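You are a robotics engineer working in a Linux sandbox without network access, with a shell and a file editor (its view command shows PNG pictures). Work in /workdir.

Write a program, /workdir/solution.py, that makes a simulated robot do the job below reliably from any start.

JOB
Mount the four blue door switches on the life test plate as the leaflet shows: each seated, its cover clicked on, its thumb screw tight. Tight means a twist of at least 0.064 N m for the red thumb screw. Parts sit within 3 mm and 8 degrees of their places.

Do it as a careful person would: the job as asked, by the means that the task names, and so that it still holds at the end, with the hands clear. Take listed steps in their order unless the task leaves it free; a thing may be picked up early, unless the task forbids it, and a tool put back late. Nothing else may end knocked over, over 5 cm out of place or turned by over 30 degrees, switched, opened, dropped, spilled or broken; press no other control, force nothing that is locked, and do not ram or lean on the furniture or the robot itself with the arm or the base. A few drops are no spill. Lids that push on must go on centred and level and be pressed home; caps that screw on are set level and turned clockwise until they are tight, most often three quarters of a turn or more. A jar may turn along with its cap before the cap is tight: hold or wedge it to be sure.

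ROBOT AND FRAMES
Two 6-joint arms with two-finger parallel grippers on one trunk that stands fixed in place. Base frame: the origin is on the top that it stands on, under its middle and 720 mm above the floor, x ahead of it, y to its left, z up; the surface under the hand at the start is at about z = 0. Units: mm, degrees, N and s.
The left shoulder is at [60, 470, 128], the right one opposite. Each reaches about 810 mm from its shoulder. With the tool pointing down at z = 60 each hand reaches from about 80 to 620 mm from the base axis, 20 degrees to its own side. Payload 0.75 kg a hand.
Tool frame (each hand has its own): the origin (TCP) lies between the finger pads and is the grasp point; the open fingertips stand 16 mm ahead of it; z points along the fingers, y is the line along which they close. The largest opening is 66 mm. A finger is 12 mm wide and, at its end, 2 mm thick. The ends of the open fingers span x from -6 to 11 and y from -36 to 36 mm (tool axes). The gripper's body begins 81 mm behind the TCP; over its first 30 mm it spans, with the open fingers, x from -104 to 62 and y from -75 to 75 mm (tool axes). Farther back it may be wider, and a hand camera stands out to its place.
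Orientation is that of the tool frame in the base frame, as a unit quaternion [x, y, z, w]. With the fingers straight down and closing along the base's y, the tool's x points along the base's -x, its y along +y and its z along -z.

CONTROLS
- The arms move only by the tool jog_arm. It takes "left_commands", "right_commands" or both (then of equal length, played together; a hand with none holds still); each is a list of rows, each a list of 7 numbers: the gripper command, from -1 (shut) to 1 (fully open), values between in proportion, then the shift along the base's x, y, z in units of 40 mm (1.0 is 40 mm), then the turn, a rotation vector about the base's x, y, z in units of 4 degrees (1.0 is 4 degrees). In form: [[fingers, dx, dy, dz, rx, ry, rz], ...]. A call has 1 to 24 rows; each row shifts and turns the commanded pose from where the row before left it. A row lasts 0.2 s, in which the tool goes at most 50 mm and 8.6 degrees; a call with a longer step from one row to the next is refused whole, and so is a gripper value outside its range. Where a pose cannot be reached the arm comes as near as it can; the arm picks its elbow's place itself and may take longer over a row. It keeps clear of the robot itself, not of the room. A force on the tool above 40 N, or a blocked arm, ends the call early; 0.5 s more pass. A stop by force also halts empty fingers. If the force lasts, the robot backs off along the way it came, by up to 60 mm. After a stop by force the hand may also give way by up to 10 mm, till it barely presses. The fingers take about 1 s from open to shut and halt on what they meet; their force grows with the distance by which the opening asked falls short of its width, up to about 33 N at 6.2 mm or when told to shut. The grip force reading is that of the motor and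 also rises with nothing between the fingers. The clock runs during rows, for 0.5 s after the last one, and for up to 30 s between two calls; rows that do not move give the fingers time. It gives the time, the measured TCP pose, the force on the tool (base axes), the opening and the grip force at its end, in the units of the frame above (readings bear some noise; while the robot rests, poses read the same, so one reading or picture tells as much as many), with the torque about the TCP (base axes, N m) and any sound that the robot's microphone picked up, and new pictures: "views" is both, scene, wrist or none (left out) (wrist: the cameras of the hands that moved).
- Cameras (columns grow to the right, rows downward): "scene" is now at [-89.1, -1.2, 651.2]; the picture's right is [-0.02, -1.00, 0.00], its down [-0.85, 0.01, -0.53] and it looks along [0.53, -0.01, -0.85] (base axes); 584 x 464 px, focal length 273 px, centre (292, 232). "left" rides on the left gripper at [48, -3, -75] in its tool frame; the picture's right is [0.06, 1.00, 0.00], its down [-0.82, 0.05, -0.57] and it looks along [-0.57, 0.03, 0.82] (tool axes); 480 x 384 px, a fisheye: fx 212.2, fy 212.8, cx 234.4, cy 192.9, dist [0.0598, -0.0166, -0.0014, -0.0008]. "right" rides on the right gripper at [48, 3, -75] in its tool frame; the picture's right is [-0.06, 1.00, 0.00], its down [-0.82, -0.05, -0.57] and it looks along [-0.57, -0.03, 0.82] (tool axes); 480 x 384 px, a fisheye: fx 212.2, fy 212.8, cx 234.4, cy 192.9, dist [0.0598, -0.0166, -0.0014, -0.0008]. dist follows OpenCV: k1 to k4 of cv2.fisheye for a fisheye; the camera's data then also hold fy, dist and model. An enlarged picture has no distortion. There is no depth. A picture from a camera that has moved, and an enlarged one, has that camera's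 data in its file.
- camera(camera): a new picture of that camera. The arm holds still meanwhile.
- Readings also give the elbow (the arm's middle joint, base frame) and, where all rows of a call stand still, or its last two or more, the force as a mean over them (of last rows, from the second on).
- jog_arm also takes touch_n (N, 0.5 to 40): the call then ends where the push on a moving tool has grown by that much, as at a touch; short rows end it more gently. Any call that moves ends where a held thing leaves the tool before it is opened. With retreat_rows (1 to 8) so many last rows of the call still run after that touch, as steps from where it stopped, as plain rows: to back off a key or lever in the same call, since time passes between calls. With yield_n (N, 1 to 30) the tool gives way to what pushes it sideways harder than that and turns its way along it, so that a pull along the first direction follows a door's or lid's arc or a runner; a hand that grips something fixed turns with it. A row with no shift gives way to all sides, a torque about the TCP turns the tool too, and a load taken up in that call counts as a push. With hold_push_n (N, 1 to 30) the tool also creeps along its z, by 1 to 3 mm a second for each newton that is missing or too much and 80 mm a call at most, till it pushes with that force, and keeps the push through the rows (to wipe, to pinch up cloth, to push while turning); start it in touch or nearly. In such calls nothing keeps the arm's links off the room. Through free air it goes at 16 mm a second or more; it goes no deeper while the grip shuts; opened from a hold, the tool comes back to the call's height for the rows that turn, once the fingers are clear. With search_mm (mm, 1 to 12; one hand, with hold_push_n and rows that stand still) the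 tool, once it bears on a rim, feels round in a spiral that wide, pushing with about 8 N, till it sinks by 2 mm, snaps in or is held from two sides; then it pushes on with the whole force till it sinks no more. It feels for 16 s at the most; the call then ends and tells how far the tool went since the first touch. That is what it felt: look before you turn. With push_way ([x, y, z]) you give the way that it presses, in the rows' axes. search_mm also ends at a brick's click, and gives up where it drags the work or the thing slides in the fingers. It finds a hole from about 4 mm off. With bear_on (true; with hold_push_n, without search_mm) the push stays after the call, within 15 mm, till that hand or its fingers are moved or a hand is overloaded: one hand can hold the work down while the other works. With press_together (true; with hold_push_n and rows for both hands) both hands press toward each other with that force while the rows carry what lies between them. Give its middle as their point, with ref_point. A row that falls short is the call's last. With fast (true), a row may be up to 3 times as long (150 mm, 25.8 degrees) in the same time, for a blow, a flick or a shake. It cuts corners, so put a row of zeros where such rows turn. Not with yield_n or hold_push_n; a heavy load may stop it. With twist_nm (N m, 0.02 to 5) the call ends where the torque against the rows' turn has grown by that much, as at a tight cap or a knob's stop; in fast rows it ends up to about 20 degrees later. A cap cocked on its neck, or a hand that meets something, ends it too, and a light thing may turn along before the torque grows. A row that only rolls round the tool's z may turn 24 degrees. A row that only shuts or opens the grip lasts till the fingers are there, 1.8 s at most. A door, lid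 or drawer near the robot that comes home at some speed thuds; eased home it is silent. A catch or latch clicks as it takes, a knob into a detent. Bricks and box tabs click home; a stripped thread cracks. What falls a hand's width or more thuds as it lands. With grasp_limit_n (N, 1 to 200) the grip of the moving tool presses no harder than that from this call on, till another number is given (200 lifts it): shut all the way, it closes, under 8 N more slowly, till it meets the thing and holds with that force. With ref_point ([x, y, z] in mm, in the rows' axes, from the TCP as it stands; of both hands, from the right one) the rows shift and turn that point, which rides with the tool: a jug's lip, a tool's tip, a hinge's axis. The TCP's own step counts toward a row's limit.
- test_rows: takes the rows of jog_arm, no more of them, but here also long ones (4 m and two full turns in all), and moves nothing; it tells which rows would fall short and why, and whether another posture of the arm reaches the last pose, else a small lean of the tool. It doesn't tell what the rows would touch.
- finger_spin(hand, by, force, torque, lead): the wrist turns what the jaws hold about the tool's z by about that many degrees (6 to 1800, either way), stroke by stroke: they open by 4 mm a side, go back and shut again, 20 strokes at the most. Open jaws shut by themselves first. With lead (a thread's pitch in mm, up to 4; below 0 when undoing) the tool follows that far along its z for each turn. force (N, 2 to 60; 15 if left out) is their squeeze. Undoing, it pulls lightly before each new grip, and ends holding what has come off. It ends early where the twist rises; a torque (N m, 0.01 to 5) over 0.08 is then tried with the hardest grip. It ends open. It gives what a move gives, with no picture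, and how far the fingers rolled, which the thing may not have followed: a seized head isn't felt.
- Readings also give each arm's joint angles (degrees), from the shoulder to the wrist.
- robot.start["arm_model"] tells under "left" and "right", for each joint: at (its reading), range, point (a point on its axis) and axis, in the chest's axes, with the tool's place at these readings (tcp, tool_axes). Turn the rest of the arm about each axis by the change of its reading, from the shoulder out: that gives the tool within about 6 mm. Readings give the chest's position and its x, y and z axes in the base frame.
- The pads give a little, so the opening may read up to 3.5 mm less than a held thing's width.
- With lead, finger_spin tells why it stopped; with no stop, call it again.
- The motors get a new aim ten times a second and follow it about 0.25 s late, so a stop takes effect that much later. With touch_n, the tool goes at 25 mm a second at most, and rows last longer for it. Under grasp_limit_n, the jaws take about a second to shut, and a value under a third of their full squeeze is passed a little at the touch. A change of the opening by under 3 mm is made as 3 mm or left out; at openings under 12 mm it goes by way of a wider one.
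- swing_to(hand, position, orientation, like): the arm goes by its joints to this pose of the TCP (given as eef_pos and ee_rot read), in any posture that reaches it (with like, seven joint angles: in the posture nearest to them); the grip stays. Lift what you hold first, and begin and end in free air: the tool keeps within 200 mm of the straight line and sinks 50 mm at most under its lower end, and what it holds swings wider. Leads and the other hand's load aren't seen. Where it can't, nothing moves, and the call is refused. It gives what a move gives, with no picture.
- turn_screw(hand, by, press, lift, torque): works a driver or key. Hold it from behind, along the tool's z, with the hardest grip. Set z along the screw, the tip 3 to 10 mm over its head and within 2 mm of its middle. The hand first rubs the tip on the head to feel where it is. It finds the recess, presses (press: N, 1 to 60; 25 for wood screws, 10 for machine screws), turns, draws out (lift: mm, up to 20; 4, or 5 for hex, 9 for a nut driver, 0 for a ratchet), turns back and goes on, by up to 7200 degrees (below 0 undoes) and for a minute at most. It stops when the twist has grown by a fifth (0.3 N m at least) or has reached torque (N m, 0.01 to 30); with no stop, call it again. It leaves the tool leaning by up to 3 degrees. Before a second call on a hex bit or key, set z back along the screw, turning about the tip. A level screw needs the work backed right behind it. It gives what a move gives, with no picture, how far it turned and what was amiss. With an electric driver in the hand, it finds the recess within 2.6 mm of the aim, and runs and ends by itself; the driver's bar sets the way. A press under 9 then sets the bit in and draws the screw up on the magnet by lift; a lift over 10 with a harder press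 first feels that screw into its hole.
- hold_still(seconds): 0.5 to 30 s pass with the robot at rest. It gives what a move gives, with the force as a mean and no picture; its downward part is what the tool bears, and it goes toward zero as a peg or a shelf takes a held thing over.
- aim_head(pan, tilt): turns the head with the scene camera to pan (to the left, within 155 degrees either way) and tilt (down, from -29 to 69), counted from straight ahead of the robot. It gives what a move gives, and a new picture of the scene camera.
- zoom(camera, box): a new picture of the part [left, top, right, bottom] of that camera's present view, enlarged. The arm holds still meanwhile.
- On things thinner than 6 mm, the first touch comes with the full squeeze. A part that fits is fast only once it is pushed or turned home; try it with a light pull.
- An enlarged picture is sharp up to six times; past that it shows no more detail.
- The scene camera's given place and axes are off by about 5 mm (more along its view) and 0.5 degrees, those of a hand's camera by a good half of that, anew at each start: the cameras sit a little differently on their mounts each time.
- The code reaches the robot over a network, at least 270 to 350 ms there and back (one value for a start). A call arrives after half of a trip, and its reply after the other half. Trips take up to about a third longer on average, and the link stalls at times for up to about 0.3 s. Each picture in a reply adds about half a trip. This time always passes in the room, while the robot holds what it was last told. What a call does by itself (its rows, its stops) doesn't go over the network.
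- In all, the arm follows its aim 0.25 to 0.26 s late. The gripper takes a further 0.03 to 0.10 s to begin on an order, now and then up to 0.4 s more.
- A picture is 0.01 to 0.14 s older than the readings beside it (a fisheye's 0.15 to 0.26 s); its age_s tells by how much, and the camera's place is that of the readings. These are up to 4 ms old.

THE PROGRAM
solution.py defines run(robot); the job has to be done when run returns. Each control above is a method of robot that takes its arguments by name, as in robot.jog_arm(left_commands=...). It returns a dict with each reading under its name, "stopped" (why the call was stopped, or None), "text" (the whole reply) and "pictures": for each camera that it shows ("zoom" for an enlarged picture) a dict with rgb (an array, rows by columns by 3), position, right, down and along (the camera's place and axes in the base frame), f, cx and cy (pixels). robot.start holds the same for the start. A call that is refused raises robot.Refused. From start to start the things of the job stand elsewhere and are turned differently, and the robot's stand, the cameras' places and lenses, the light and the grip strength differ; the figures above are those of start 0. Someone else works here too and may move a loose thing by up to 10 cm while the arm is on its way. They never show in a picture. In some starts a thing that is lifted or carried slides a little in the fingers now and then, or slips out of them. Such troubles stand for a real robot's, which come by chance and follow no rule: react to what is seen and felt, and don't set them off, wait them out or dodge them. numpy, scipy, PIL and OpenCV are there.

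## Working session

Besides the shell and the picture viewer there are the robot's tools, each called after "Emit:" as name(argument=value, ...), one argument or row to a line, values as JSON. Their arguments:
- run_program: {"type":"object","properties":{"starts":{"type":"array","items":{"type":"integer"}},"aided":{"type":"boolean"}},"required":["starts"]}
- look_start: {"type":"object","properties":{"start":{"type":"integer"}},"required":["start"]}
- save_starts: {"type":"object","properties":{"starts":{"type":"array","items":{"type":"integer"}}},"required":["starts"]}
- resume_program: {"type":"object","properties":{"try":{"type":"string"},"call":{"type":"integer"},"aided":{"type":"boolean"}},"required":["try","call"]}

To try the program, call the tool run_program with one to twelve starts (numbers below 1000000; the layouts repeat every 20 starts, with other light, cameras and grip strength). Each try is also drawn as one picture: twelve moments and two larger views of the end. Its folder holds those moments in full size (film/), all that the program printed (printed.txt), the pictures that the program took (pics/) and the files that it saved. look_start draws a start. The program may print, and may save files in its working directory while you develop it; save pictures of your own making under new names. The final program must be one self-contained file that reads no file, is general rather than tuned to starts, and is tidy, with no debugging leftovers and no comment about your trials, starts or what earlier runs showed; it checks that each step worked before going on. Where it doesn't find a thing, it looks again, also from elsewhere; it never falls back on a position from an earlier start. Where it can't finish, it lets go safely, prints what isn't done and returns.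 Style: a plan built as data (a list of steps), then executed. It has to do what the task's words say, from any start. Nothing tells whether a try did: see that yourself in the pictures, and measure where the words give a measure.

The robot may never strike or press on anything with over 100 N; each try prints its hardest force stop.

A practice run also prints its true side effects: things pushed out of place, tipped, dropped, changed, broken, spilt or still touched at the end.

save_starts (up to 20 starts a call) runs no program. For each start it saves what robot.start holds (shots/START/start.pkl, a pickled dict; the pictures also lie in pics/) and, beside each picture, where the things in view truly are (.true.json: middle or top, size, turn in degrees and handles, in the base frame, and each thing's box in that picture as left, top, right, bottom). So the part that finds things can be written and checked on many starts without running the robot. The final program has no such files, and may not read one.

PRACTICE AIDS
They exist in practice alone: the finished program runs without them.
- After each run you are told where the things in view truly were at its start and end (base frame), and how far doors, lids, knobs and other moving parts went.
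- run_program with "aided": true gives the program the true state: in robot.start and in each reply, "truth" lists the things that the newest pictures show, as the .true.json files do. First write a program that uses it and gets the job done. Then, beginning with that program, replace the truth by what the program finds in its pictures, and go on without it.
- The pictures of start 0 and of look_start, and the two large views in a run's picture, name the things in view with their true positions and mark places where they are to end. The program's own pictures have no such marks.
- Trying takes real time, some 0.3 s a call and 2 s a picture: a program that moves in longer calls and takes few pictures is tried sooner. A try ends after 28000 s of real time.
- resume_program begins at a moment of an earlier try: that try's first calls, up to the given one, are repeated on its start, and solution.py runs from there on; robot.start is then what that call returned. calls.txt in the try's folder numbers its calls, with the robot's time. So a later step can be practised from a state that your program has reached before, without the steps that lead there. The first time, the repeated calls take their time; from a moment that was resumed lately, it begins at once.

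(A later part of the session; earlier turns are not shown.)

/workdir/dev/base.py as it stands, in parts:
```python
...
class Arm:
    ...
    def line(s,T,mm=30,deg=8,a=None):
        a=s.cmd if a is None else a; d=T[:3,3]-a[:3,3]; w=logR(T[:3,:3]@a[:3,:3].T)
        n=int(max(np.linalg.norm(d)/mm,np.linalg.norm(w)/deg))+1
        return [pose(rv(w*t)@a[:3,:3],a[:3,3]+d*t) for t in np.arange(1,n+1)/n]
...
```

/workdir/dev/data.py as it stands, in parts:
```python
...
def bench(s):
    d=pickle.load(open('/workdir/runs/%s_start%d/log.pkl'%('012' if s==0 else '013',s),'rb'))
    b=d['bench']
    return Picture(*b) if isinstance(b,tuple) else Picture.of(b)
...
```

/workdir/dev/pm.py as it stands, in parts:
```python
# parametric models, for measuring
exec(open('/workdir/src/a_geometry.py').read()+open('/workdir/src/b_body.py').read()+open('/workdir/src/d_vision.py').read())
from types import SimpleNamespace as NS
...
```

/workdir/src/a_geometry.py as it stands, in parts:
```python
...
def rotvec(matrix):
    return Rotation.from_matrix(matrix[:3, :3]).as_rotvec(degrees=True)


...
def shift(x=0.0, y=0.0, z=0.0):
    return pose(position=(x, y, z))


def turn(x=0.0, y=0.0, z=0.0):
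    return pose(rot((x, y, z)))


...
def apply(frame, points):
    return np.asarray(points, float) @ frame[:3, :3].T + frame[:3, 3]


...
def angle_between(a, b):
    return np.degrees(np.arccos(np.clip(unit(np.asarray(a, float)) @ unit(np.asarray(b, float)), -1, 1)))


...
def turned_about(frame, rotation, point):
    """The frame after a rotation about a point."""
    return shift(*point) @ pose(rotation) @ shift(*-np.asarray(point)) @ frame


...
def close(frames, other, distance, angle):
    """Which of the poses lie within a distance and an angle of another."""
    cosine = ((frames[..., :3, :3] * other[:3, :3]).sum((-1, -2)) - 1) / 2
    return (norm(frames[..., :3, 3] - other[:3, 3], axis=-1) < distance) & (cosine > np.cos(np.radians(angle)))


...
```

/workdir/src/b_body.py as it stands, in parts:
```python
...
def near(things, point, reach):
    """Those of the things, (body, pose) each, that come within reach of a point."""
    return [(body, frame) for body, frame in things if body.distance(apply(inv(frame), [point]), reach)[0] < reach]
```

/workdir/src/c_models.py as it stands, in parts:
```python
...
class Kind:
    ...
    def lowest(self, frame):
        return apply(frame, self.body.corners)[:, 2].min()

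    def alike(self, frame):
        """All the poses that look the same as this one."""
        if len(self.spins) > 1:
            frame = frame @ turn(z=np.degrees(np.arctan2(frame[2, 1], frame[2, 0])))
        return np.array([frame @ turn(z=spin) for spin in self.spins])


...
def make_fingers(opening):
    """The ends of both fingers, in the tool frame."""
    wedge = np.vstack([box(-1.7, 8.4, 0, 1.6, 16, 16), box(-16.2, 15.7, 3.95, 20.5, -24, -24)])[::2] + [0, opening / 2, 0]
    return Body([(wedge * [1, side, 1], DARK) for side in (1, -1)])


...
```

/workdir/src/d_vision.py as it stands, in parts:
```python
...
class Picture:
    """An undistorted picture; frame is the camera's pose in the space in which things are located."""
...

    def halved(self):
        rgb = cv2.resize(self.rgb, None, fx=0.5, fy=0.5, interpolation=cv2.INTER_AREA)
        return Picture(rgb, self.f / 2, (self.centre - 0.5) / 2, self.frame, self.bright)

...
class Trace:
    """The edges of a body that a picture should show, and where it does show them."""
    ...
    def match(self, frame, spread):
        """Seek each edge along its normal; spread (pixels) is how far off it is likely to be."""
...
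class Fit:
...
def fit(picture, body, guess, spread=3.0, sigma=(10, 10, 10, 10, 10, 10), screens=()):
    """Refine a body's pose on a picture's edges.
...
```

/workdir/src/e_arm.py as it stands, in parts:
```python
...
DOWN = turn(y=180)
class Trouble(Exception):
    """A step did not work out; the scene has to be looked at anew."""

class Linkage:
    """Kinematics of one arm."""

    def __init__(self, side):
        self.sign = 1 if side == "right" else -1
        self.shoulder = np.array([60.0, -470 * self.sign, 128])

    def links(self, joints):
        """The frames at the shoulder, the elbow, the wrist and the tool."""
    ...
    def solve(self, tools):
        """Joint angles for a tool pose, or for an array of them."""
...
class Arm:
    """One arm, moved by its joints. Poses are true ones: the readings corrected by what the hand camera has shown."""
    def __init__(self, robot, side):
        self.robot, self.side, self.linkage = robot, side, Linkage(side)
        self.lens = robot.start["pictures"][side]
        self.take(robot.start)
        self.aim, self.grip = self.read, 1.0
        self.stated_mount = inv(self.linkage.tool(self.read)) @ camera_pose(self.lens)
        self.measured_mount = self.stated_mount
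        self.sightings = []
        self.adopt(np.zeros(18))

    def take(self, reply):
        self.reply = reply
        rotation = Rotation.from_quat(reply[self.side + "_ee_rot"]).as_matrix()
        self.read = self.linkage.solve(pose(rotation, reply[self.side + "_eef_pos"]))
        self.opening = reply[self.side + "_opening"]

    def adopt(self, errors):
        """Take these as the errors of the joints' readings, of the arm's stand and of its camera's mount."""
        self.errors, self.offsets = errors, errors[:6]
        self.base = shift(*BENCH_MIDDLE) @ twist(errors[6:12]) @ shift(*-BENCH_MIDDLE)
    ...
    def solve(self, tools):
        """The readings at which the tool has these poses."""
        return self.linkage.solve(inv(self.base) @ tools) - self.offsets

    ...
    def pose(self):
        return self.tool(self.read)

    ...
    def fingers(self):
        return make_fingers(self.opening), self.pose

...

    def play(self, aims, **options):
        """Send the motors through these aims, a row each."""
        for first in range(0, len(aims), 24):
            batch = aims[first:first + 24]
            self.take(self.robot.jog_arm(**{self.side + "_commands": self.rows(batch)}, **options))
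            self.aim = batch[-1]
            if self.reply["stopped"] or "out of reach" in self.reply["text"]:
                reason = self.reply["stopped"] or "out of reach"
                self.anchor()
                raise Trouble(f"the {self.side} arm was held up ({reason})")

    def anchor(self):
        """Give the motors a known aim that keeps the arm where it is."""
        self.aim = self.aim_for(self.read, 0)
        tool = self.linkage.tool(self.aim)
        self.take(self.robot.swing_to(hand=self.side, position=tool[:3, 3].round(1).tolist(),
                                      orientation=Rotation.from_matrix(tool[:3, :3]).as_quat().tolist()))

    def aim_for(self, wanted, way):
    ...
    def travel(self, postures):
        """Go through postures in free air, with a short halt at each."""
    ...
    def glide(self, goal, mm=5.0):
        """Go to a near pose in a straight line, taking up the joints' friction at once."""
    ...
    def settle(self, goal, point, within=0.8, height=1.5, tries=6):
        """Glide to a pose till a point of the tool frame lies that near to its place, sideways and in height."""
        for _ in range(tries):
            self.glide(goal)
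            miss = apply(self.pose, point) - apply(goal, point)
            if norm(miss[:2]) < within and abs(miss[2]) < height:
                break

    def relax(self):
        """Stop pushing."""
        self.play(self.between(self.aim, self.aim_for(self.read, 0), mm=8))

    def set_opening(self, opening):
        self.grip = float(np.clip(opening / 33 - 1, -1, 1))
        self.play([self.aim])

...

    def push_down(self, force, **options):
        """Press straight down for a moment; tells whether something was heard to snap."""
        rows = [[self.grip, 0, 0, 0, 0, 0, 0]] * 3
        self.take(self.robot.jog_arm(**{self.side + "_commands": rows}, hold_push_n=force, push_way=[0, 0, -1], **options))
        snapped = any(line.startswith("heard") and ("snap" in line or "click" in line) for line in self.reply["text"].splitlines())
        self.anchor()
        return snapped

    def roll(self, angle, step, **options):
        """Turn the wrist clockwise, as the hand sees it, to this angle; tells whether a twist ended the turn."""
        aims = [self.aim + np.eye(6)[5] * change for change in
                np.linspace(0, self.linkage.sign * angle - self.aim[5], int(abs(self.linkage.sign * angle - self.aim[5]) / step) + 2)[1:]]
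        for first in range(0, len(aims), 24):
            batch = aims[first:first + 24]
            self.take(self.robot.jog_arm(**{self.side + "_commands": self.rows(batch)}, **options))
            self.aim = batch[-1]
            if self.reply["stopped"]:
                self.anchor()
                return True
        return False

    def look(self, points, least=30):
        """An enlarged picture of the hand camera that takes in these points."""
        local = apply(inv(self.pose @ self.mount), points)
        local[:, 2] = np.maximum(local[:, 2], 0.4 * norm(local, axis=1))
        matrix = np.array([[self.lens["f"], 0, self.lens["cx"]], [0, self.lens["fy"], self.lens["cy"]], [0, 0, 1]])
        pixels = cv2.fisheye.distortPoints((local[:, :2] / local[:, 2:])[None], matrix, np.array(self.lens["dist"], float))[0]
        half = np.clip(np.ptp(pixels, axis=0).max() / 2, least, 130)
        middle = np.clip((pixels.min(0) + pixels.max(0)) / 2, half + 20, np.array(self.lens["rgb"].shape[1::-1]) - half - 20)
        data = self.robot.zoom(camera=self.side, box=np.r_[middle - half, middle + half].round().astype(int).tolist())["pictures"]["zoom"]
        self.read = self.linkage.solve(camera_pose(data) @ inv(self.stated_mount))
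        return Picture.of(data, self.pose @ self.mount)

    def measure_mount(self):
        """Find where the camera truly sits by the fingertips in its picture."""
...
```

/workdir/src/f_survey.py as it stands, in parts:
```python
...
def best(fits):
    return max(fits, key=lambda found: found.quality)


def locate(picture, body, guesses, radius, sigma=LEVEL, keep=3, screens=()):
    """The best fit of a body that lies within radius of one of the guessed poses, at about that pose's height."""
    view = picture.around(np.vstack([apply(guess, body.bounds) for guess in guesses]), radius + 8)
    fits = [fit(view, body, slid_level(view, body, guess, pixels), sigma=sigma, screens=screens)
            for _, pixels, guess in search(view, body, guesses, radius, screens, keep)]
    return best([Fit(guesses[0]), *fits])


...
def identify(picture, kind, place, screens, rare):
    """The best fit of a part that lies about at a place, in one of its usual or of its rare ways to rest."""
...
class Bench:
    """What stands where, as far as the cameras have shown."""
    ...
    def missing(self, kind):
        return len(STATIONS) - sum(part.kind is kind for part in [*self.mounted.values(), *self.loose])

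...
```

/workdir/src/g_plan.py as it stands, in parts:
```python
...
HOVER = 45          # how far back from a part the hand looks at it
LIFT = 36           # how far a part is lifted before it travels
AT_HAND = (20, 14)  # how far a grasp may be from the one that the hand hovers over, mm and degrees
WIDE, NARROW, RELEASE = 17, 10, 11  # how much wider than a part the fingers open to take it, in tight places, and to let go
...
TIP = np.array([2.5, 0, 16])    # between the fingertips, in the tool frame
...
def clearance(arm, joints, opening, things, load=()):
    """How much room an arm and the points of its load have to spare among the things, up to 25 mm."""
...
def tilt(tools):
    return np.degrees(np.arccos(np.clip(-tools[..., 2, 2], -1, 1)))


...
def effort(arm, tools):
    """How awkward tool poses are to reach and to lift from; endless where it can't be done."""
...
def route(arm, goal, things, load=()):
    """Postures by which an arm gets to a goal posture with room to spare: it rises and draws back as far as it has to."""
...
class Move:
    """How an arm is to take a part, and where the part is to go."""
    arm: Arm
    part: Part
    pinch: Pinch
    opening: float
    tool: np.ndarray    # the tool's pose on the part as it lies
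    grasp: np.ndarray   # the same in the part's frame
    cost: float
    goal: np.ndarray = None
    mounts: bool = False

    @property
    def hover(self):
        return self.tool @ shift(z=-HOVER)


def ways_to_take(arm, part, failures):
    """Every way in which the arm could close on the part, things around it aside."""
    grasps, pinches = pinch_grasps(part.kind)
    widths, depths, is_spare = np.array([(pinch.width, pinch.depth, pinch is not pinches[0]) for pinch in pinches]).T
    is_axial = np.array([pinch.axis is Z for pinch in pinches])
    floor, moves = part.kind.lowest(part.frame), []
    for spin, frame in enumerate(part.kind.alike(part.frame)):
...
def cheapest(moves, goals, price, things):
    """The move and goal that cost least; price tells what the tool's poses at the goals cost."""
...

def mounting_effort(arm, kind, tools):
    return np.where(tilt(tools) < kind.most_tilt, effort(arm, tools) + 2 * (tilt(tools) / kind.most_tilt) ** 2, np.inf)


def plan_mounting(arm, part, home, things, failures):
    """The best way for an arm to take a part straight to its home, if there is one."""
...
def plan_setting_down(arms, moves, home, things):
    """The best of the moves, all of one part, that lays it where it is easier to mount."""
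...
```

```bash
cd /workdir && python3 - <<'EOF'
p='src/e_arm.py'; s=open(p).read()
s=s.replace('''        self.lens = robot.start["pictures"][side]
        self.take(robot.start)
''','''        self.lens, self.snaps = robot.start["pictures"][side], 0
        self.take(robot.start)
''')
s=s.replace('''        self.opening = reply[self.side + "_opening"]

''','''        self.opening = reply[self.side + "_opening"]
        sounds = " ".join(line for line in reply.get("text", "").splitlines() if line.startswith("heard"))
        self.snaps += "snap" in sounds or "click" in sounds

''')
s=s.replace('''                                      orientation=Rotation.from_matrix(tool[:3, :3]).as_quat().tolist()))
''','''                                      orientation=Rotation.from_matrix(tool[:3, :3]).as_quat().tolist(),
                                      like=list(self.reply[self.side + "_joint angles"])))
''')
old=s[s.index('    def push_down'):s.index('    def roll(')]
s=s.replace(old,'''    def push_down(self, force, rows, **options):
        """Press straight down with a force while so many rows stand still."""
        commands = {self.side + "_commands": [[self.grip, 0, 0, 0, 0, 0, 0]] * rows}
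        self.take(self.robot.jog_arm(**commands, hold_push_n=force, push_way=[0, 0, -1], **options))
        self.anchor()

''')
old=s[s.index('    def roll('):s.index('    def look(')]
s=s.replace(old,'''    @property
    def rolled(self):
        """How far the wrist is turned clockwise, as the hand sees it."""
        return self.linkage.sign * self.read[5]

    def roll(self, angle, step, **options):
        """Turn the wrist to this angle, by so many degrees a row."""
        change = self.linkage.sign * angle - self.aim[5]
        self.play([self.aim + np.eye(6)[5] * part for part in np.linspace(0, change, int(abs(change) / step) + 2)[1:]], **options)

''')
s=s.replace('''    def play(self, aims, **options):
        """Send the motors through these aims, a row each."""''','''    def play(self, aims, **options):
        """Send the motors through these aims, a row each."""''')
s=s.replace('''                raise Trouble(f"the {self.side} arm was held up ({reason})")
''','''                raise (Tight if "twist" in reason else Trouble)(f"the {self.side} arm was held up ({reason})")
''')
s=s.replace('''class Linkage:''','''class Tight(Trouble):
    """A turn of the wrist met more twist than it was allowed to."""


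class Linkage:''')
open(p,'w').write(s)

p='src/d_vision.py'; s=open(p).read()
s=s.replace('''    def halved(self):''','''    def within(self, frame):
        """The same picture, for locating things in that frame."""
        return Picture(self.rgb, self.f, self.centre, inv(frame) @ self.frame, self.bright)

    def halved(self):''')
open(p,'w').write(s)

p='src/g_plan.py'; s=open(p).read()
s=s.replace('''def mounting_effort(arm, kind, tools):
    return np.where(tilt(tools) < kind.most_tilt, effort''','''def mounting_effort(arm, kind, tools, slack=0):
    return np.where(tilt(tools) < kind.most_tilt + slack, effort''')
s+='''

def plan_views(arm, plate, things, count):
    """Tool poses from which the hand camera sees the plate, as unlike in posture as can be."""
    views = np.array([plate @ shift(10, y, 25) @ turn(z=yaw) @ DOWN @ turn(y=pitch) @ turn(x=roll) @ shift(z=-90)
                      for y in (-60, 0, 60) for yaw in range(0, 360, 30) for pitch in (-20, 0, 20) for roll in (-15, 0, 15)])
    costs = effort(arm, views)
    views = [views[k] for k in np.argsort(costs)[:150] if np.isfinite(costs[k]) and clearance(arm, arm.solve(views[k]), 66, things) > 20]
    joints, chosen = arm.solve(np.array(views)) * (3, 1, 1, 1, 1, 0.4), [0]
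    while len(chosen) < count:
        chosen.append(norm(joints[:, None] - joints[chosen], axis=2).min(1).argmax())
    return [views[k] for k in chosen]
'''
open(p,'w').write(s)
EOF
cat > src/h_job.py <<'EOF'


# ---------------------------------------------------------------- the job

OVER = 28   # how high over its home a part is lined up
DESCENT = {SWITCH: ((0, 18), (-0.5, 10), (-1.5, 4), (-1.5, -2)),    # the way home, as (x, z) from there
           COVER: ((0, 21), (0, 12), (0, 6), (0, 1)),
           SCREW: ((0, 11), (0, 4), (0, -1.5))}
SURE = {SWITCH: 0.68, COVER: 0.7, SCREW: 0.6}       # the quality of a fit from close by that needs no second thought
PLAUSIBLE = {SWITCH: 0.35, COVER: 0.45, SCREW: 0.35}
IN_HAND = (3, 0.8, 3, 3, 6, 2)      # how freely a held part is fitted, in the tool frame
STROKE = 160        # the wrist turns a screw from minus to plus this angle
TWIST = 0.1         # N m at which a screw counts as tight
THREAD = 1420       # degrees from a screw that stands in its hole to a tight one
SINKING = 3.5       # and how far it sinks meanwhile


class Job:
    """The steps of the job. Each checks its result, and raises Trouble where it is not as it should be."""

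    def __init__(self, robot):
        self.robot, self.bench = robot, Bench(robot)
        self.arms = {side: Arm(robot, side) for side in ("left", "right")}
        self.carried = None     # the move of the part that a hand holds
        self.failures = []      # tool poses at which taking a part did not work out
        self.turned = {}        # how far each screw has been turned
        self.surveyed = None    # the kind of part for which the bench was last surveyed

    # ------------------------------------------------ moving about

    def go(self, arm, tool):
        for other in self.arms.values():
            if other is not arm:
                self.park(other)
        load = [apply(inv(self.carried.grasp), self.carried.part.kind.body.points[::6])] if self.carried else []
        arm.travel(route(arm, arm.solve(tool), self.bench.things(), load))

    def park(self, arm):
        rest = arm.linkage.solve(shift(250, arm.linkage.shoulder[1], 220) @ DOWN)
        if np.abs(arm.read - rest).max() > 3:
            arm.travel([*route(arm, np.r_[arm.read[0], rest[1:]], self.bench.things()), rest])

    def clear_hands(self):
        for arm in self.arms.values():
            self.park(arm)

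    def wake(self):
        for arm in self.arms.values():
            arm.anchor()
        self.clear_hands()

    def recover(self):
        """Get both hands free and out of the way, whatever they were at."""
        self.surveyed = None
        for arm in self.arms.values():
            arm.relax()
            if arm.holding and self.carried and self.carried.arm is arm:
                arm.glide(shift(z=OVER) @ arm.pose)
                self.lay_aside(self.carried, self.bench.plate)
            elif arm.pose[2, 3] < 100:
                self.let_go(arm)
        self.carried = None
        self.clear_hands()

    # ------------------------------------------------ looking

    def find_plate(self):
        self.robot.aim_head(pan=0, tilt=62)
        self.bench.find_plate()
        self.survey(SWITCH)

    def survey(self, kind):
        self.clear_hands()
        self.bench.survey()
        self.surveyed = kind

    def calibrate(self, side):
        """Learn how far an arm's readings are off, from several views of the plate."""
        arm, plate = self.arms[side], self.bench.plate
        arm.set_opening(66)
        if arm.measure_mount() < 0.4:
            raise Trouble(f"the {side} camera does not show its fingers")
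        for count, view in enumerate(plan_views(arm, plate, self.bench.things(), 9)):
            self.go(arm, view if arm.sightings else view @ shift(z=-40))
            picture = arm.look(apply(plate, PLATE.bounds) if not arm.sightings else apply(arm.pose, box(-30, 70, -60, 60, 50, 50)))
            radius, angle = (14, 3) if arm.sightings else (40, 6)
            guesses = [plate @ turn(z=yaw) for yaw in np.arange(-angle, angle + 1, 3)]
            found = locate(picture, PLATE, guesses, radius, (radius,) * 3 + (angle,) * 3, 2, [arm.fingers])
            found = fit(picture, PLATE, found.frame, 1.5, screens=[arm.fingers])
            if found.quality > 0.45:
                arm.calibrate(found.frame, plate)
                if len(arm.sightings) >= 5 and gap(found.frame, plate)[0] < 3:
                    return
        arm.sightings.clear()
        raise Trouble(f"the views of the {side} camera do not agree")

    def inspect(self, arm, part):
        """Find a loose part anew, from close by."""
        kind, middle = part.kind, part.middle
        picture = arm.look(middle + box(-34, 34, -34, 34, -8, 8))
        screens = [arm.fingers, *near(self.bench.things(part), middle, 60)]
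        found = locate(picture, kind.body, [turned_about(part.frame, rot(UP * yaw), middle) for yaw in (-8, 0, 8)], 14, LYING, 2, screens)
        for rare in (False, True):
            if found.quality < SURE[kind] - 0.1 * rare:
                found = best([found, identify(picture, kind, middle, screens, rare)])
        if found.quality < PLAUSIBLE[kind]:
            raise Trouble(f"the {kind.name} is not where it was")
        part.frame = found.frame

    def measure_grasp(self, move, picture):
        """Find how the held part sits in the fingers."""
        arm, kind = move.arm, move.part.kind
        picture, held, screens = picture.within(arm.pose), inv(move.grasp), [(make_fingers(arm.opening), np.eye(4))]
        found = Fit(held)
        for pitch in (0, -12, 12, -25, 25):
            if found.quality < SURE[kind] - 0.15:
                found = best([found, fit(picture, kind.body, turned_about(held, rot(Y * pitch), TIP - 4 * Z), 3, IN_HAND, screens)])
        if found.quality < PLAUSIBLE[kind]:
            raise Trouble(f"the {kind.name} does not show in the fingers")
        move.grasp, move.part.frame = inv(found.frame), arm.pose @ found.frame

    def sight(self, arm, station, others=()):
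        """A picture of a station, and how the plate in it lies off its place; others are parts in front of it."""
        plate = self.bench.plate
        points = [apply(plate @ shift(y=STATIONS[station]), box(-30, 50, -48, 48, 12, 40))]
        picture = arm.look(np.vstack(points + [apply(part.frame, part.kind.body.bounds) for part in others]))
        screens = [arm.fingers, *((part.kind.body, part.frame) for part in [*self.bench.mounted.values(), *others])]
        found = locate(picture, PLATE, [plate], 8, (5, 5, 5, 1, 1, 1), 1, screens)
        if found.quality < 0.3:
            raise Trouble("the plate does not show in the hand camera")
        return picture, found.frame @ inv(plate)

    def check(self, arm, station, part):
        """See that a part sits at its home; returns how the plate lies off its place."""
        kind, home = part.kind, self.bench.home(part.kind, station)
        self.bench.mounted.pop((kind, station), None)
        picture, offset = self.sight(arm, station, [part])
        screens = [arm.fingers, *((body, offset @ frame) for body, frame in near(self.bench.things(), part.middle, 40))]
        found = locate(picture, kind.body, [offset @ part.frame], 6, (3, 3, 3, 5, 5, 5), 1, screens)
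        part.frame = inv(offset) @ found.frame
        distance = norm(part.middle - apply(home, kind.body.middle))
        angle = angle_between(part.frame[:3, 2], UP) if kind is SCREW else gap(part.frame, home)[1]
        if found.quality < PLAUSIBLE[kind] or distance > 2.8 or angle > 7:
            raise Trouble(f"the {kind.name} does not sit at its place")
        self.bench.mounted[kind, station] = part
        return offset

    # ------------------------------------------------ taking parts and laying them down

    def choose(self, parts, home):
        """The best move that brings one of the parts to its home, or nearer to that."""
        arms, things = self.arms.values(), self.bench.things
        moves = [plan_mounting(arm, part, home, things(part), self.failures) for part in parts for arm in arms]
        for part in parts if all(move.cost > 22 for move in filter(None, moves)) else ():
            ways = [move for arm in arms for move in ways_to_take(arm, part, self.failures)]
            moves.append(ways and plan_setting_down(arms, ways, home, things(part)))
        return min(filter(None, moves), key=lambda move: move.cost + 8 * (not move.mounts) + move.part.middle[1] / 100, default=None)

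    def approach(self, kind, home):
        """Bring a hand over a part, and settle there how to take it."""
        if self.surveyed is not kind:
            self.survey(kind)
        parts = [part for part in self.bench.loose if part.kind is kind]
        move = self.choose(parts, home)
        for _ in range(4):
            if not move:
                break
            arm, hover = move.arm, move.hover
            arm.grip = move.opening / 33 - 1
            self.go(arm, hover)
            self.inspect(arm, move.part)
            move = self.choose([move.part], home) or self.choose(parts, home)
            if move and move.arm is arm and close(move.hover, hover, *AT_HAND):
                return move
        raise Trouble(f"no {kind.name} is within reach" if parts else f"no {kind.name} is in view")

    def pick_up(self, move):
        arm, part = move.arm, move.part
        self.failures.append(move.tool)
        arm.grip = move.opening / 33 - 1
        arm.glide(move.tool @ shift(z=-28), 8)
        for back in (12, 3):
            arm.glide(move.tool @ shift(z=-back))
        arm.settle(move.tool, TIP, 1.2, 1.0, 4)
        if norm(apply(arm.pose, TIP) - apply(move.tool, TIP)) > 3.5:
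            raise Trouble(f"the fingers do not get round the {part.kind.name}")
        arm.set_opening(0)
        if not -4.5 < arm.opening - move.pinch.width < 2:
            raise Trouble(f"the fingers shut to {arm.opening} mm on the {part.kind.name}")
        move.grasp, self.carried = inv(part.frame) @ move.tool, move
        self.bench.loose.remove(part)
        arm.glide(shift(z=LIFT) @ move.tool, 8)
        self.measure_grasp(move, arm.look(apply(arm.pose @ inv(move.grasp), part.kind.body.bounds), 60))

    def let_go(self, arm):
        """Open the fingers a little and draw them back."""
        if arm.grip < -0.9:
            arm.set_opening(arm.opening + RELEASE + 1)
        self.carried = None
        arm.glide(arm.pose @ shift(z=-HOVER), 8)

    def lay_aside(self, move, home):
        """Lay the held part on the bench where it is best taken from anew."""
        arm, part = move.arm, move.part
        plan = plan_setting_down(self.arms.values(), [replace(move, tool=arm.pose, cost=0)], home, self.bench.things())
        if not plan:
            raise Trouble(f"there is no place for the {part.kind.name}")
        tool = plan.goal @ move.grasp
        self.go(arm, shift(z=OVER) @ tool)
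        for height in (8, 0.5):
            arm.glide(shift(z=height) @ tool)
        arm.relax()
        part.frame = plan.goal
        self.bench.loose.append(part)
        self.let_go(arm)

    # ------------------------------------------------ mounting

    def mount(self, kind, station):
        """Bring a part to its home at a station, laying it down on the way where it has to be taken otherwise."""
        home = self.bench.home(kind, station)
        for _ in range(5):
            move = self.approach(kind, home)
            self.pick_up(move)
            price = partial(mounting_effort, move.arm, kind, slack=6)
            plan = move.mounts and cheapest([move], kind.alike(home), price, self.bench.things())
            if plan:
                move.goal = plan.goal
                return self.put_in(move, station)
            self.lay_aside(move, home)
        raise Trouble(f"no grasp fits the {kind.name} to its place")

    def put_in(self, move, station):
        arm, part = move.arm, move.part
        self.go(arm, shift(z=OVER) @ move.goal @ move.grasp)
        for _ in range(3):
            part.frame = arm.pose @ inv(move.grasp)
            picture, offset = self.sight(arm, station, [part])
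            self.measure_grasp(move, picture)
            home = offset @ move.goal
            height = self.lower(move, home)
            if self.snap_on(move, home) if part.kind is COVER else height < 3:
                part.frame = move.goal
                self.let_go(arm)
                return self.check(arm, station, part)
            arm.glide(shift(z=OVER) @ arm.pose)
        raise Trouble(f"the {part.kind.name} does not go into its place")

    @staticmethod
    def height(move, home):
        return (inv(home) @ move.arm.pose @ inv(move.grasp))[2, 3]

    def lower(self, move, home):
        """Lower the held part to its home till something holds it up; returns how high over it it is then."""
        (x, z), *path = DESCENT[move.part.kind]
        move.arm.settle(home @ shift(x, 0, z) @ move.grasp, inv(move.grasp)[:3, 3])
        for x, z in path:
            move.arm.glide(home @ shift(x, 0, z) @ move.grasp, 3)
            if self.height(move, home) > z + 3.2:
                break
        move.arm.relax()
        return self.height(move, home)

    def snap_on(self, move, home):
        """Press the held cover on till it clicks, feeling round for the switch where it rests too high."""
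        arm, before = move.arm, move.arm.snaps
        if self.height(move, home) > 6:
            return False
        for force, rows, options in ((30, 10, {}), (22, 3, {"search_mm": 3}), (30, 10, {})):
            arm.push_down(force, rows, **options)
            if arm.snaps > before:
                return True
        return False

    def tighten(self, station):
        """Turn a screw in, stroke by stroke, till the wrist has felt it tight twice."""
        part = self.bench.mounted[SCREW, station]
        head = self.bench.home(SCREW, station) @ shift(z=40)
        tools = head @ np.array([turn(z=yaw) @ DOWN for yaw in range(0, 360, 30)])
        arm = min(self.arms.values(), key=lambda arm: effort(arm, tools).min())
        tool = min(tools, key=lambda tool: abs(arm.solve(tool)[5]))
        tool = tool @ turn(z=-STROKE - arm.linkage.sign * arm.solve(tool)[5]) @ shift(x=-1)
        arm.grip = 30 / 33 - 1
        self.go(arm, shift(z=OVER) @ tool)
        tool = self.check(arm, station, part) @ tool
        arm.glide(shift(z=16) @ tool)
        turned, tight = self.turned.get(station, 0), 0
        while tight < 2:
            if turned > THREAD + 1000:
                raise Trouble("the screw does not get tight")
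            arm.settle(shift(z=-0.6 * SINKING * min(turned / THREAD, 1)) @ tool, TIP - 4 * Z)
            arm.relax()
            arm.set_opening(0)
            if not 16 < arm.opening < 21:
                raise Trouble(f"the fingers shut to {arm.opening} mm on the screw")
            try:
                arm.roll(STROKE, 22 if turned < THREAD - 600 and not tight else 7, twist_nm=TWIST)
                tight = 0
            except Tight:
                tight = tight + 1 if arm.rolled < 40 - STROKE else 1
            turned = self.turned[station] = turned + arm.rolled + STROKE
            arm.set_opening(30)
            arm.roll(-STROKE, 22)
        self.let_go(arm)
        part.frame = shift(z=-SINKING) @ part.frame


# ---------------------------------------------------------------- the plan

ATTEMPTS = 8


@dataclass
class Step:
    name: str
    action: object
    arguments: tuple = ()


PLAN = [Step("draw the arms back", Job.wake),
        Step("find the plate and the parts", Job.find_plate),
        *(Step(f"calibrate the {side} arm", Job.calibrate, (side,)) for side in ("left", "right")),
        *(Step(f"seat the switch at {station}", Job.mount, (SWITCH, station)) for station in STATIONS),
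        *(Step(f"click on the cover at {station}", Job.mount, (COVER, station)) for station in STATIONS),
        *(step for station in STATIONS for step in (Step(f"put in the screw at {station}", Job.mount, (SCREW, station)),
                                                    Step(f"tighten the screw at {station}", Job.tighten, (station,)))),
        Step("clear the hands", Job.clear_hands)]


def attempt(job, name, action, *arguments):
    """Whether an action went through without trouble."""
    try:
        action(job, *arguments)
        return True
    except (Trouble, job.robot.Refused) as trouble:
        print(f"{name}: {trouble}")
        return False


def carry_out(job, step):
    """Whether a step got done; after each trouble the hands are freed before it is tried again."""
    for _ in range(ATTEMPTS):
        if attempt(job, step.name, step.action, *step.arguments):
            return True
        any(attempt(job, "free the hands", Job.recover) for _ in range(3))
    return False


def run(robot):
    job = Job(robot)
    for index, step in enumerate(PLAN):
        if not carry_out(job, step):
            print("Not done:", "; ".join(step.name for step in PLAN[index:]))
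            return
    print("All four switches are mounted.")
EOF
cat > dev/hooks.py <<'EOF'
"""development wrapper: logs, overlays, checkpoints around the real program"""
import glob as _g, os, pickle, sys, time, io, traceback
_SRC=os.environ.get('SRC') or globals().get('_SRC','/workdir/src')
for _f in sorted(_g.glob(_SRC+'/[a-y]_*.py')): exec(compile(open(_f).read(),_f,'exec'))
np.set_printoptions(precision=1,suppress=True,linewidth=220,floatmode='fixed')
LOG=[None]; CUR=dict(robot=None,pic=None,n=0,fit=None,job=None)
def log(*a):
    if LOG[0] is None: LOG[0]=open('dev.txt','w',buffering=1)
    r=CUR['robot']; print('%4d %6.1f'%(r.n if r else 0,r.clock if r else 0),*a,file=LOG[0])
class Logged:
    def __init__(s,robot,n=0): s._r=robot; s.n=n; s.clock=0; s.start=robot.start; s.Refused=robot.Refused; s.f=open('calls.pkl','wb')
    def __getattr__(s,name):
        def call(**kw):
            try: r=getattr(s._r,name)(**kw)
            except s.Refused as e:
                log('REFUSED',name,e); raise
            s.n+=1; s.clock=r.get('clock',s.clock)
            pickle.dump(dict(n=s.n,call=name,kw=kw,r={k:v for k,v in r.items() if k!='pictures'}),s.f); s.f.flush()
            extra=[l for l in r['text'].split('\n') if l and not l.startswith(('left_','right_','chest','head pan','clock'))]
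            if name not in('zoom','camera','aim_head') and (extra or r['stopped']): log('    said',name,extra)
            return r
        return call
def tw(T): return np.r_[T[:3,3],rotvec(T)]
def draw(pic,body,frame,screens=(),img=None):
    im=np.ascontiguousarray(pic.rgb[...,::-1]) if img is None else img
    t=Trace(pic,body,frame,screens)
    if len(t.index)<2: return im
    t.match(frame,1.5*t.tolerance)
    for p,g,o,s,l in zip(t.pixels,t.tangent,t.offset,t.strength,t.body.length[t.index]):
        c=(0,255,0) if abs(o)<t.tolerance and s>.25 else (0,255,255) if s>.25 and abs(o)<2*t.tolerance else (255,0,255)
        h=g*min(l*t.scale*.25,2.5)
        cv2.line(im,tuple(((p-h)*16).astype(int)),tuple(((p+h)*16).astype(int)),c,1,cv2.LINE_AA,4)
    return im
def show(name,pic,items,screens=()):
    im=pic.rgb[...,::-1].copy()
    for b,f in items: im=draw(pic,b,f,[s for s in list(screens)+list(items) if s[1] is not f],img=im)
    cv2.imwrite('o%04d_%s.jpg'%(CUR['robot'].n,name),im,[cv2.IMWRITE_JPEG_QUALITY,88])
# ---- checkpoints
def _named():
    d={n:globals()[n] for n in 'SWITCH COVER SCREW PLATE HOLDER CARRIER LEAFLET POLE ARM_BASE'.split()}
    for k in KINDS:
        d[k.name+'.body']=k.body
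        for i,p in enumerate(k.pinches): d['%s.p%d'%(k.name,i)]=p
    d['robot']=CUR['robot']; return d
def dump(obj,path):
    ids={id(v):k for k,v in _named().items()}
    class P(pickle.Pickler):
        def persistent_id(s,o): return ids.get(id(o)) if o is not None else None
    with open(path,'wb') as f: P(f).dump(obj)
def load(path):
    d=_named()
    class U(pickle.Unpickler):
        def persistent_load(s,k): return d[k]
        def find_class(s,m,n): return globals()[n] if m in('hooks','__main__') else super().find_class(m,n)
    return U(open(path,'rb')).load()
def wrap(owner,name):
    def deco(fn):
        orig=globals()[name] if owner is None else getattr(owner,name)
        new=lambda *a,**k:fn(orig,*a,**k)
        if owner is None: globals()[name]=new
        else: setattr(owner,name,new)
    return deco
def desc(m):
    if not m: return str(m)
    return '%s %s(%d,%d) p%d o%d t%d q%s->%s(%d,%d) t%d c%.1f'%(m.arm.side[0],m.part.kind.name[:2],*m.part.middle[:2],m.pinch is not m.part.kind.pinches[0],m.opening,tilt(m.tool),m.arm.solve(m.tool).round().astype(int),'M' if m.mounts else 'S',*apply(m.goal,m.part.kind.body.middle)[:2],tilt(m.goal@m.grasp),m.cost)
def pdesc(p): return '%s(%d,%d,%d|%d)'%(p.kind.name[:2],*p.middle,angle_between(p.frame[:3,2],UP))
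def force(a): return np.array(a.reply[a.side+'_contact_force'])
exec(open('/workdir/dev/spies.py').read())
def dev_run(robot,resume=None,steps=None,then=None):
    robot=CUR['robot']=Logged(robot); first=0
    if resume:
        robot.n,first,job=load(resume)
    else: job=Job(robot)
    CUR['job']=job
    try:
        if then: return then(job)
        for index,step in list(enumerate(PLAN))[first:steps]:
            dump((robot.n,index,job),'ck%02d.pkl'%index)
            log('=====',index,step.name,'cpu %.0f'%time.process_time())
            if not carry_out(job,step):
                print('Not done:',step.name); log('GAVE UP'); return
        log('DONE cpu %.0f'%time.process_time()); print('done at',robot.clock,'calls',robot.n)
    except BaseException:
        log(traceback.format_exc()); raise
EOF
cat > dev/spies.py <<'EOF'
FITS=[]
@wrap(Arm,'look')
def _(o,a,*x,**k):
    CUR['pic']=p=o(a,*x,**k); FITS.clear(); return p
@wrap(None,'fit')
def _(o,pic,body,*x,**k):
    f=o(pic,body,*x,**k); FITS.append((body,f)); return f
def bestq(body): 
    fs=[f for b,f in FITS if b is body]
    return best(fs) if fs else Fit(np.eye(4))
@wrap(None,'attempt')
def _(o,job,name,action,*args):
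    def act(job,*args):
        try: action(job,*args)
        except (Trouble,job.robot.Refused) as e:
            log('TROUBLE',name,':',e); raise
    return o(job,name,act,*args)
@wrap(Bench,'pictures')
def _(o,b):
    CUR['scene']=r=o(b); return r
@wrap(Bench,'survey')
def _(o,b):
    t=time.process_time(); o(b)
    log('survey %.1fs'%(time.process_time()-t),'missing',[b.missing(k) for k in KINDS],' '.join(map(pdesc,b.loose)),'fixtures',len(b.fixtures))
    show('survey',CUR['scene'][1],[t for t in b.things() if t[0] not in(POLE,ARM_BASE,LEAFLET)])
    dump((b,[(p.rgb,p.f,p.centre,p.frame) for p in CUR['scene']]),'sv%04d.pkl'%CUR['robot'].n)
@wrap(Arm,'calibrate')
def _(o,a,seen,known):
    q=FITS[-1][1].quality; show('cal',CUR['pic'],[(PLATE,seen)],[a.fingers]); o(a,seen,known)
    log('  cal q%.2f'%q,'miss',tw(inv(known)@seen),'read',a.read.round().astype(int),'offsets',a.offsets)
@wrap(Arm,'measure_mount')
def _(o,a):
    q=o(a); log('  mount q%.2f'%q,tw(a.mount@inv(a.stated_mount))); return q
@wrap(Job,'choose')
def _(o,j,parts,home):
    t=time.process_time(); m=o(j,parts,home); log('  choose',len(parts),desc(m),'%.1fs'%(time.process_time()-t)); return m
@wrap(Job,'inspect')
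def _(o,j,a,part):
    before=part.frame; m0=part.middle
    try: o(j,a,part)
    finally:
        f=bestq(part.kind.body)
        log('  inspect',pdesc(part),'q',' '.join('%.2f'%f.quality for b,f in FITS),'moved',part.middle-m0,rotvec(part.frame@inv(before)),'low %.1f'%part.kind.lowest(part.frame))
        show('inspect',CUR['pic'],[(part.kind.body,part.frame if part.frame is not before else f.frame)],[a.fingers])
@wrap(Job,'measure_grasp')
def _(o,j,m,pic):
    g=m.grasp; FITS.clear()
    try: o(j,m,pic)
    finally:
        c=apply(inv(g),m.pinch.centre); c2=apply(inv(m.grasp),m.pinch.centre)
        log('  in hand open %.1f'%m.arm.opening,'q',' '.join('%.2f'%f.quality for b,f in FITS),'change',c2-c,rotvec(inv(m.grasp)@g),'centre',c2)
        show('hand',pic,[(m.part.kind.body,m.arm.pose@inv(m.grasp))],[m.arm.fingers])
@wrap(Job,'sight')
def _(o,j,a,station,others=()):
    try: return o(j,a,station,others)
    finally:
        f=bestq(PLATE); at=shift(y=STATIONS[station],z=30)
        log('  sight q%.2f'%f.quality,tw(inv(j.bench.plate@at)@f.frame@at),'q',a.read.round().astype(int))
        show('sight',CUR['pic'],[(PLATE,f.frame)],[a.fingers,*((p.kind.body,p.frame) for p in [*j.bench.mounted.values(),*others])])
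@wrap(Job,'check')
def _(o,j,a,station,part):
    try: return o(j,a,station,part)
    finally:
        f=bestq(part.kind.body); home=j.bench.home(part.kind,station)
        log('  check q%.2f'%f.quality,inv(home)[:3,:3]@(part.middle-apply(home,part.kind.body.middle)),rotvec(inv(home)@part.frame) if part.kind is not SCREW else '%.1f'%angle_between(part.frame[:3,2],UP))
        show('check',CUR['pic'],[(part.kind.body,f.frame)],[a.fingers])
@wrap(Arm,'glide')
def _(o,a,goal,*x,**k):
    try: o(a,goal,*x,**k)
    finally: log('      glide z%.1f'%goal[2,3],'err',apply(a.pose,TIP)-apply(goal,TIP),'F',force(a),'open',a.opening)
@wrap(Arm,'travel')
def _(o,a,postures):
    t=CUR['robot'].clock
    try: o(a,postures)
    finally: log('    travel',a.side,len(postures),'to',a.pose[:3,3],'err',a.pose[:3,3]-a.tool(postures[-1])[:3,3],'%.1fs'%(CUR['robot'].clock-t))
@wrap(Arm,'anchor')
def _(o,a):
    p=a.pose; f=force(a); o(a); log('      anchor',a.side,'moved',tw(a.pose)[:3]-p[:3,3],rotvec(a.pose@inv(p)),'F',f,force(a))
@wrap(Arm,'set_opening')
def _(o,a,w,**k):
    p=a.pose; o(a,w,**k); log('      opening',w,'->',a.opening,'moved',a.pose[:3,3]-p[:3,3],'F',force(a),'grip',a.reply[a.side+'_grasp_force'])
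@wrap(Arm,'push_down')
def _(o,a,f,rows,**k):
    p=a.pose; o(a,f,rows,**k); log('    push',f,k,'moved',a.pose[:3,3]-p[:3,3],'snaps',a.snaps)
@wrap(Arm,'roll')
def _(o,a,*x,**k):
    p=a.pose; r=a.rolled
    try: o(a,*x,**k)
    finally: log('    roll %.0f -> %.0f'%(r,a.rolled),'moved',a.pose[:3,3]-p[:3,3],'M',a.reply[a.side+'_moment'][2],'F',force(a),'open',a.opening)
@wrap(Job,'lower')
def _(o,j,m,home):
    h=o(j,m,home); log('  lowered to',tw(inv(home)@m.arm.pose@inv(m.grasp))); return h
@wrap(Job,'recover')
def _(o,j):
    log('recover'); o(j)
EOF
cat > mk.sh <<'EOF'
#!/bin/bash
# usage: mk.sh 'extra args for dev_run'   - snapshot the sources and write a development solution.py
d=/workdir/snap/$(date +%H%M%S); mkdir -p $d; cp /workdir/src/*.py $d/
cat > /workdir/solution.py <<EOT
import os, sys
os.environ['SRC']='$d'; os.environ['OMP_NUM_THREADS']=os.environ['OPENBLAS_NUM_THREADS']='1'
sys.path.insert(0,'/workdir/dev')
import hooks
def run(robot): hooks.dev_run(robot,$1)
EOT
EOF
chmod +x mk.sh && ./mk.sh "steps=6" && cd dev && python3 -c "
import hooks
from hooks import *
import pickle
class R: start=pickle.load(open('/workdir/shots/0/start.pkl','rb'))
for side in ('left','right'):
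  for F in (shift(301,50),shift(201,50),shift(301,150)):
    a=Arm(R,side); t=time.time()
    v=plan_views(a,F,[(PLATE,F),(POLE,shift()),(LEAFLET,F@shift(210,0))],9); print(time.time()-t); print(a.solve(np.array(v)).round().astype(int)[:6].tolist())
"
```

```text
0.42139720916748047
[[55, 18, 87, 0, 75, -125], [62, 41, 49, 0, 90, 152], [61, 0, 118, -15, 40, 68], [39, 21, 88, 25, 78, 35], [68, 42, 51, -16, 100, -53], [72, 17, 95, -26, 60, -69]]
0.2987537384033203
[[67, 9, 100, 0, 71, -113], [65, 38, 57, 14, 92, 154], [61, -9, 128, 14, 38, 114], [52, 19, 91, 21, 83, 19], [60, 40, 56, 23, 94, -148], [73, 31, 67, 0, 82, 13]]
0.4225645065307617
[[57, 21, 83, 0, 76, -123], [33, -6, 122, 21, 54, 112], [59, 28, 74, -10, 95, 150], [30, 3, 112, 22, 66, -99], [59, -2, 119, -13, 47, 36], [43, 22, 84, 4, 93, 12]]
0.360426664352417
[[61, 36, 58, 0, 86, -59], [64, 14, 100, -8, 43, 161], [49, 44, 49, 23, 96, 107], [71, 43, 47, -14, 85, 162], [59, 13, 100, 5, 42, -156], [74, 30, 73, -22, 62, -156]]
0.3299705982208252
[[72, 27, 73, 0, 80, -48], [67, 11, 102, 10, 49, 152], [67, 41, 51, 9, 100, 127], [73, 6, 110, -3, 39, -137], [65, 48, 40, 12, 108, -143], [57, 23, 85, 26, 71, -128]]
0.1476893424987793
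[[67, 40, 52, -2, 73, -83], [69, 31, 72, -9, 53, 166], [58, 47, 41, 18, 83, 117], [65, 30, 74, 1, 52, 32], [75, 39, 58, -21, 69, 23], [70, 45, 44, -10, 80, 131]]
```

Emit:
run_program(
  starts=[0,7],
)

```text
start 0: the program ran to its end; ended at 303 s after 148 calls; force stops 0; side effects: none; picture: runs/029_start0/film.png
truly, at the start (base frame, mm): blue door switch middle [144.0, 188.0, 8.0], turned -172.0 degrees; blue door switch middle [338.0, 334.0, 14.0], turned 157.0 degrees; blue door switch middle [440.0, 180.0, 8.0], turned -134.0 degrees; blue door switch middle [181.0, 288.0, 8.0], turned 122.0 degrees; grey switch cover middle [349.0, -103.0, 8.0], turned -22.0 degrees; red thumb screw middle [464.0, -62.0, 10.0], turned 23.0 degrees; grey switch cover middle [199.0, -109.0, 8.0], turned 41.0 degrees; red thumb screw middle [313.0, -226.0, 10.0], turned -30.0 degrees; grey switch cover middle [422.0, -143.0, 8.0], turned -11.0 degrees; red thumb screw middle [141.0, 76.0, 10.0], turned -107.0 degrees; grey switch cover middle [276.0, -162.0, 8.0], turned -32.0 degrees; red thumb screw middle [209.0, 10.0, 10.0], turned 51.0 degrees; black rubber boot middle [388.0, -570.0, 11.0], turned -90.0 degrees; leaflet middle [587.0, -470.0, 133.0], turned -90.0 degrees; coil spring middle [373.0, -319.0, 23.0], turned -90.0 degrees; brown switch housing middle [290.0, -568.0, 18.0], turned -78.0 degrees
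truly, at the end (base frame, mm): blue door switch middle [144.0, 188.0, 8.0], turned -172.0 degrees; blue door switch middle [314.0, 24.0, 28.0], turned 0.0 degrees; blue door switch middle [314.0, -28.0, 28.0], turned 0.0 degrees; blue door switch middle [181.0, 288.0, 8.0], turned 122.0 degrees; grey switch cover middle [349.0, -103.0, 8.0], turned -22.0 degrees; red thumb screw middle [464.0, -62.0, 10.0], turned 23.0 degrees; grey switch cover middle [199.0, -109.0, 8.0], turned 41.0 degrees; red thumb screw middle [313.0, -226.0, 10.0], turned -30.0 degrees; grey switch cover middle [422.0, -143.0, 8.0], turned -11.0 degrees; red thumb screw middle [141.0, 76.0, 10.0], turned -107.0 degrees; grey switch cover middle [276.0, -162.0, 8.0], turned -32.0 degrees; red thumb screw middle [209.0, 10.0, 10.0], turned 51.0 degrees; switch plunger middle [300.0, 24.0, 47.0], slid to 0.0 (shut 0.0, open 8.0); switch plunger middle [300.0, -28.0, 47.0], slid to 0.0 (shut 0.0, open 8.0); screw holder middle [418.0, 50.0, 8.0], turned -90.0 degrees; boot tip middle [337.0, -98.0, 18.0], slid to 0.0 (shut 0.0, open 4.0)
truly, parts that move: switch plunger slides from 0 (shut) to 8 (open) mm: 0 at the start, 0 to 0 on the way, 0 at the end; boot tip slides from 0 (shut) to 4 (open) mm: 0 at the start, 0 to 0 on the way, 0 at the end
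seat the switch at RL: the switch does not go into its place
done at 302.5 calls 148

start 7: the program ran to its end; ended at 203 s after 94 calls; force stops 0; side effects: none; picture: runs/029_start7/film.png
truly, at the start (base frame, mm): blue door switch middle [169.0, 131.0, 8.0], turned 72.0 degrees; blue door switch middle [110.0, 106.0, 14.0], turned 76.0 degrees; blue door switch middle [359.0, 252.0, 11.0], turned -169.0 degrees; blue door switch middle [155.0, 255.0, 8.0], turned -45.0 degrees; grey switch cover middle [342.0, -129.0, 8.0], turned -175.0 degrees; red thumb screw middle [345.0, 14.0, 10.0], turned -111.0 degrees; grey switch cover middle [451.0, -169.0, 8.0], turned 52.0 degrees; red thumb screw middle [256.0, 192.0, 13.0], turned -163.0 degrees; grey switch cover middle [236.0, 41.0, 8.0], turned 89.0 degrees; red thumb screw middle [431.0, -74.0, 10.0], turned -32.0 degrees; grey switch cover middle [263.0, -61.0, 8.0], turned -124.0 degrees; red thumb screw middle [361.0, -28.0, 10.0], turned 163.0 degrees; boot tip middle [271.0, -49.0, 18.0], slid to 0.0 (shut 0.0, open 4.0); boot tip middle [356.0, -128.0, 18.0], slid to 0.0 (shut 0.0, open 4.0); switch plunger middle [366.0, 253.0, 34.0], slid to 0.0 (shut 0.0, open 8.0); boot tip middle [235.0, 27.0, 18.0], slid to 0.0 (shut 0.0, open 4.0)
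truly, at the end (base frame, mm): blue door switch middle [314.0, 72.0, 28.0], turned 0.0 degrees; blue door switch middle [110.0, 106.0, 14.0], turned 76.0 degrees; blue door switch middle [314.0, 124.0, 28.0], turned 0.0 degrees; blue door switch middle [155.0, 255.0, 8.0], turned -45.0 degrees; grey switch cover middle [342.0, -129.0, 8.0], turned -175.0 degrees; red thumb screw middle [345.0, 14.0, 10.0], turned -111.0 degrees; grey switch cover middle [451.0, -169.0, 8.0], turned 52.0 degrees; red thumb screw middle [256.0, 192.0, 13.0], turned -163.0 degrees; grey switch cover middle [236.0, 41.0, 8.0], turned 89.0 degrees; red thumb screw middle [431.0, -74.0, 10.0], turned -32.0 degrees; grey switch cover middle [263.0, -61.0, 8.0], turned -124.0 degrees; red thumb screw middle [361.0, -28.0, 10.0], turned 163.0 degrees; switch plunger middle [300.0, 124.0, 47.0], slid to 0.0 (shut 0.0, open 8.0); switch plunger middle [300.0, 72.0, 47.0], slid to 0.0 (shut 0.0, open 8.0); boot tip middle [235.0, 27.0, 18.0], slid to 0.0 (shut 0.0, open 4.0); screw holder middle [418.0, 150.0, 8.0], turned -90.0 degrees
truly, parts that move: boot tip slides from 0 (shut) to 4 (open) mm: 0 at the start, 0 to 0 on the way, 0 at the end; switch plunger slides from 0 (shut) to 8 (open) mm: 0 at the start, 0 to 0 on the way, 0 at the end
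done at 202.3 calls 94
```

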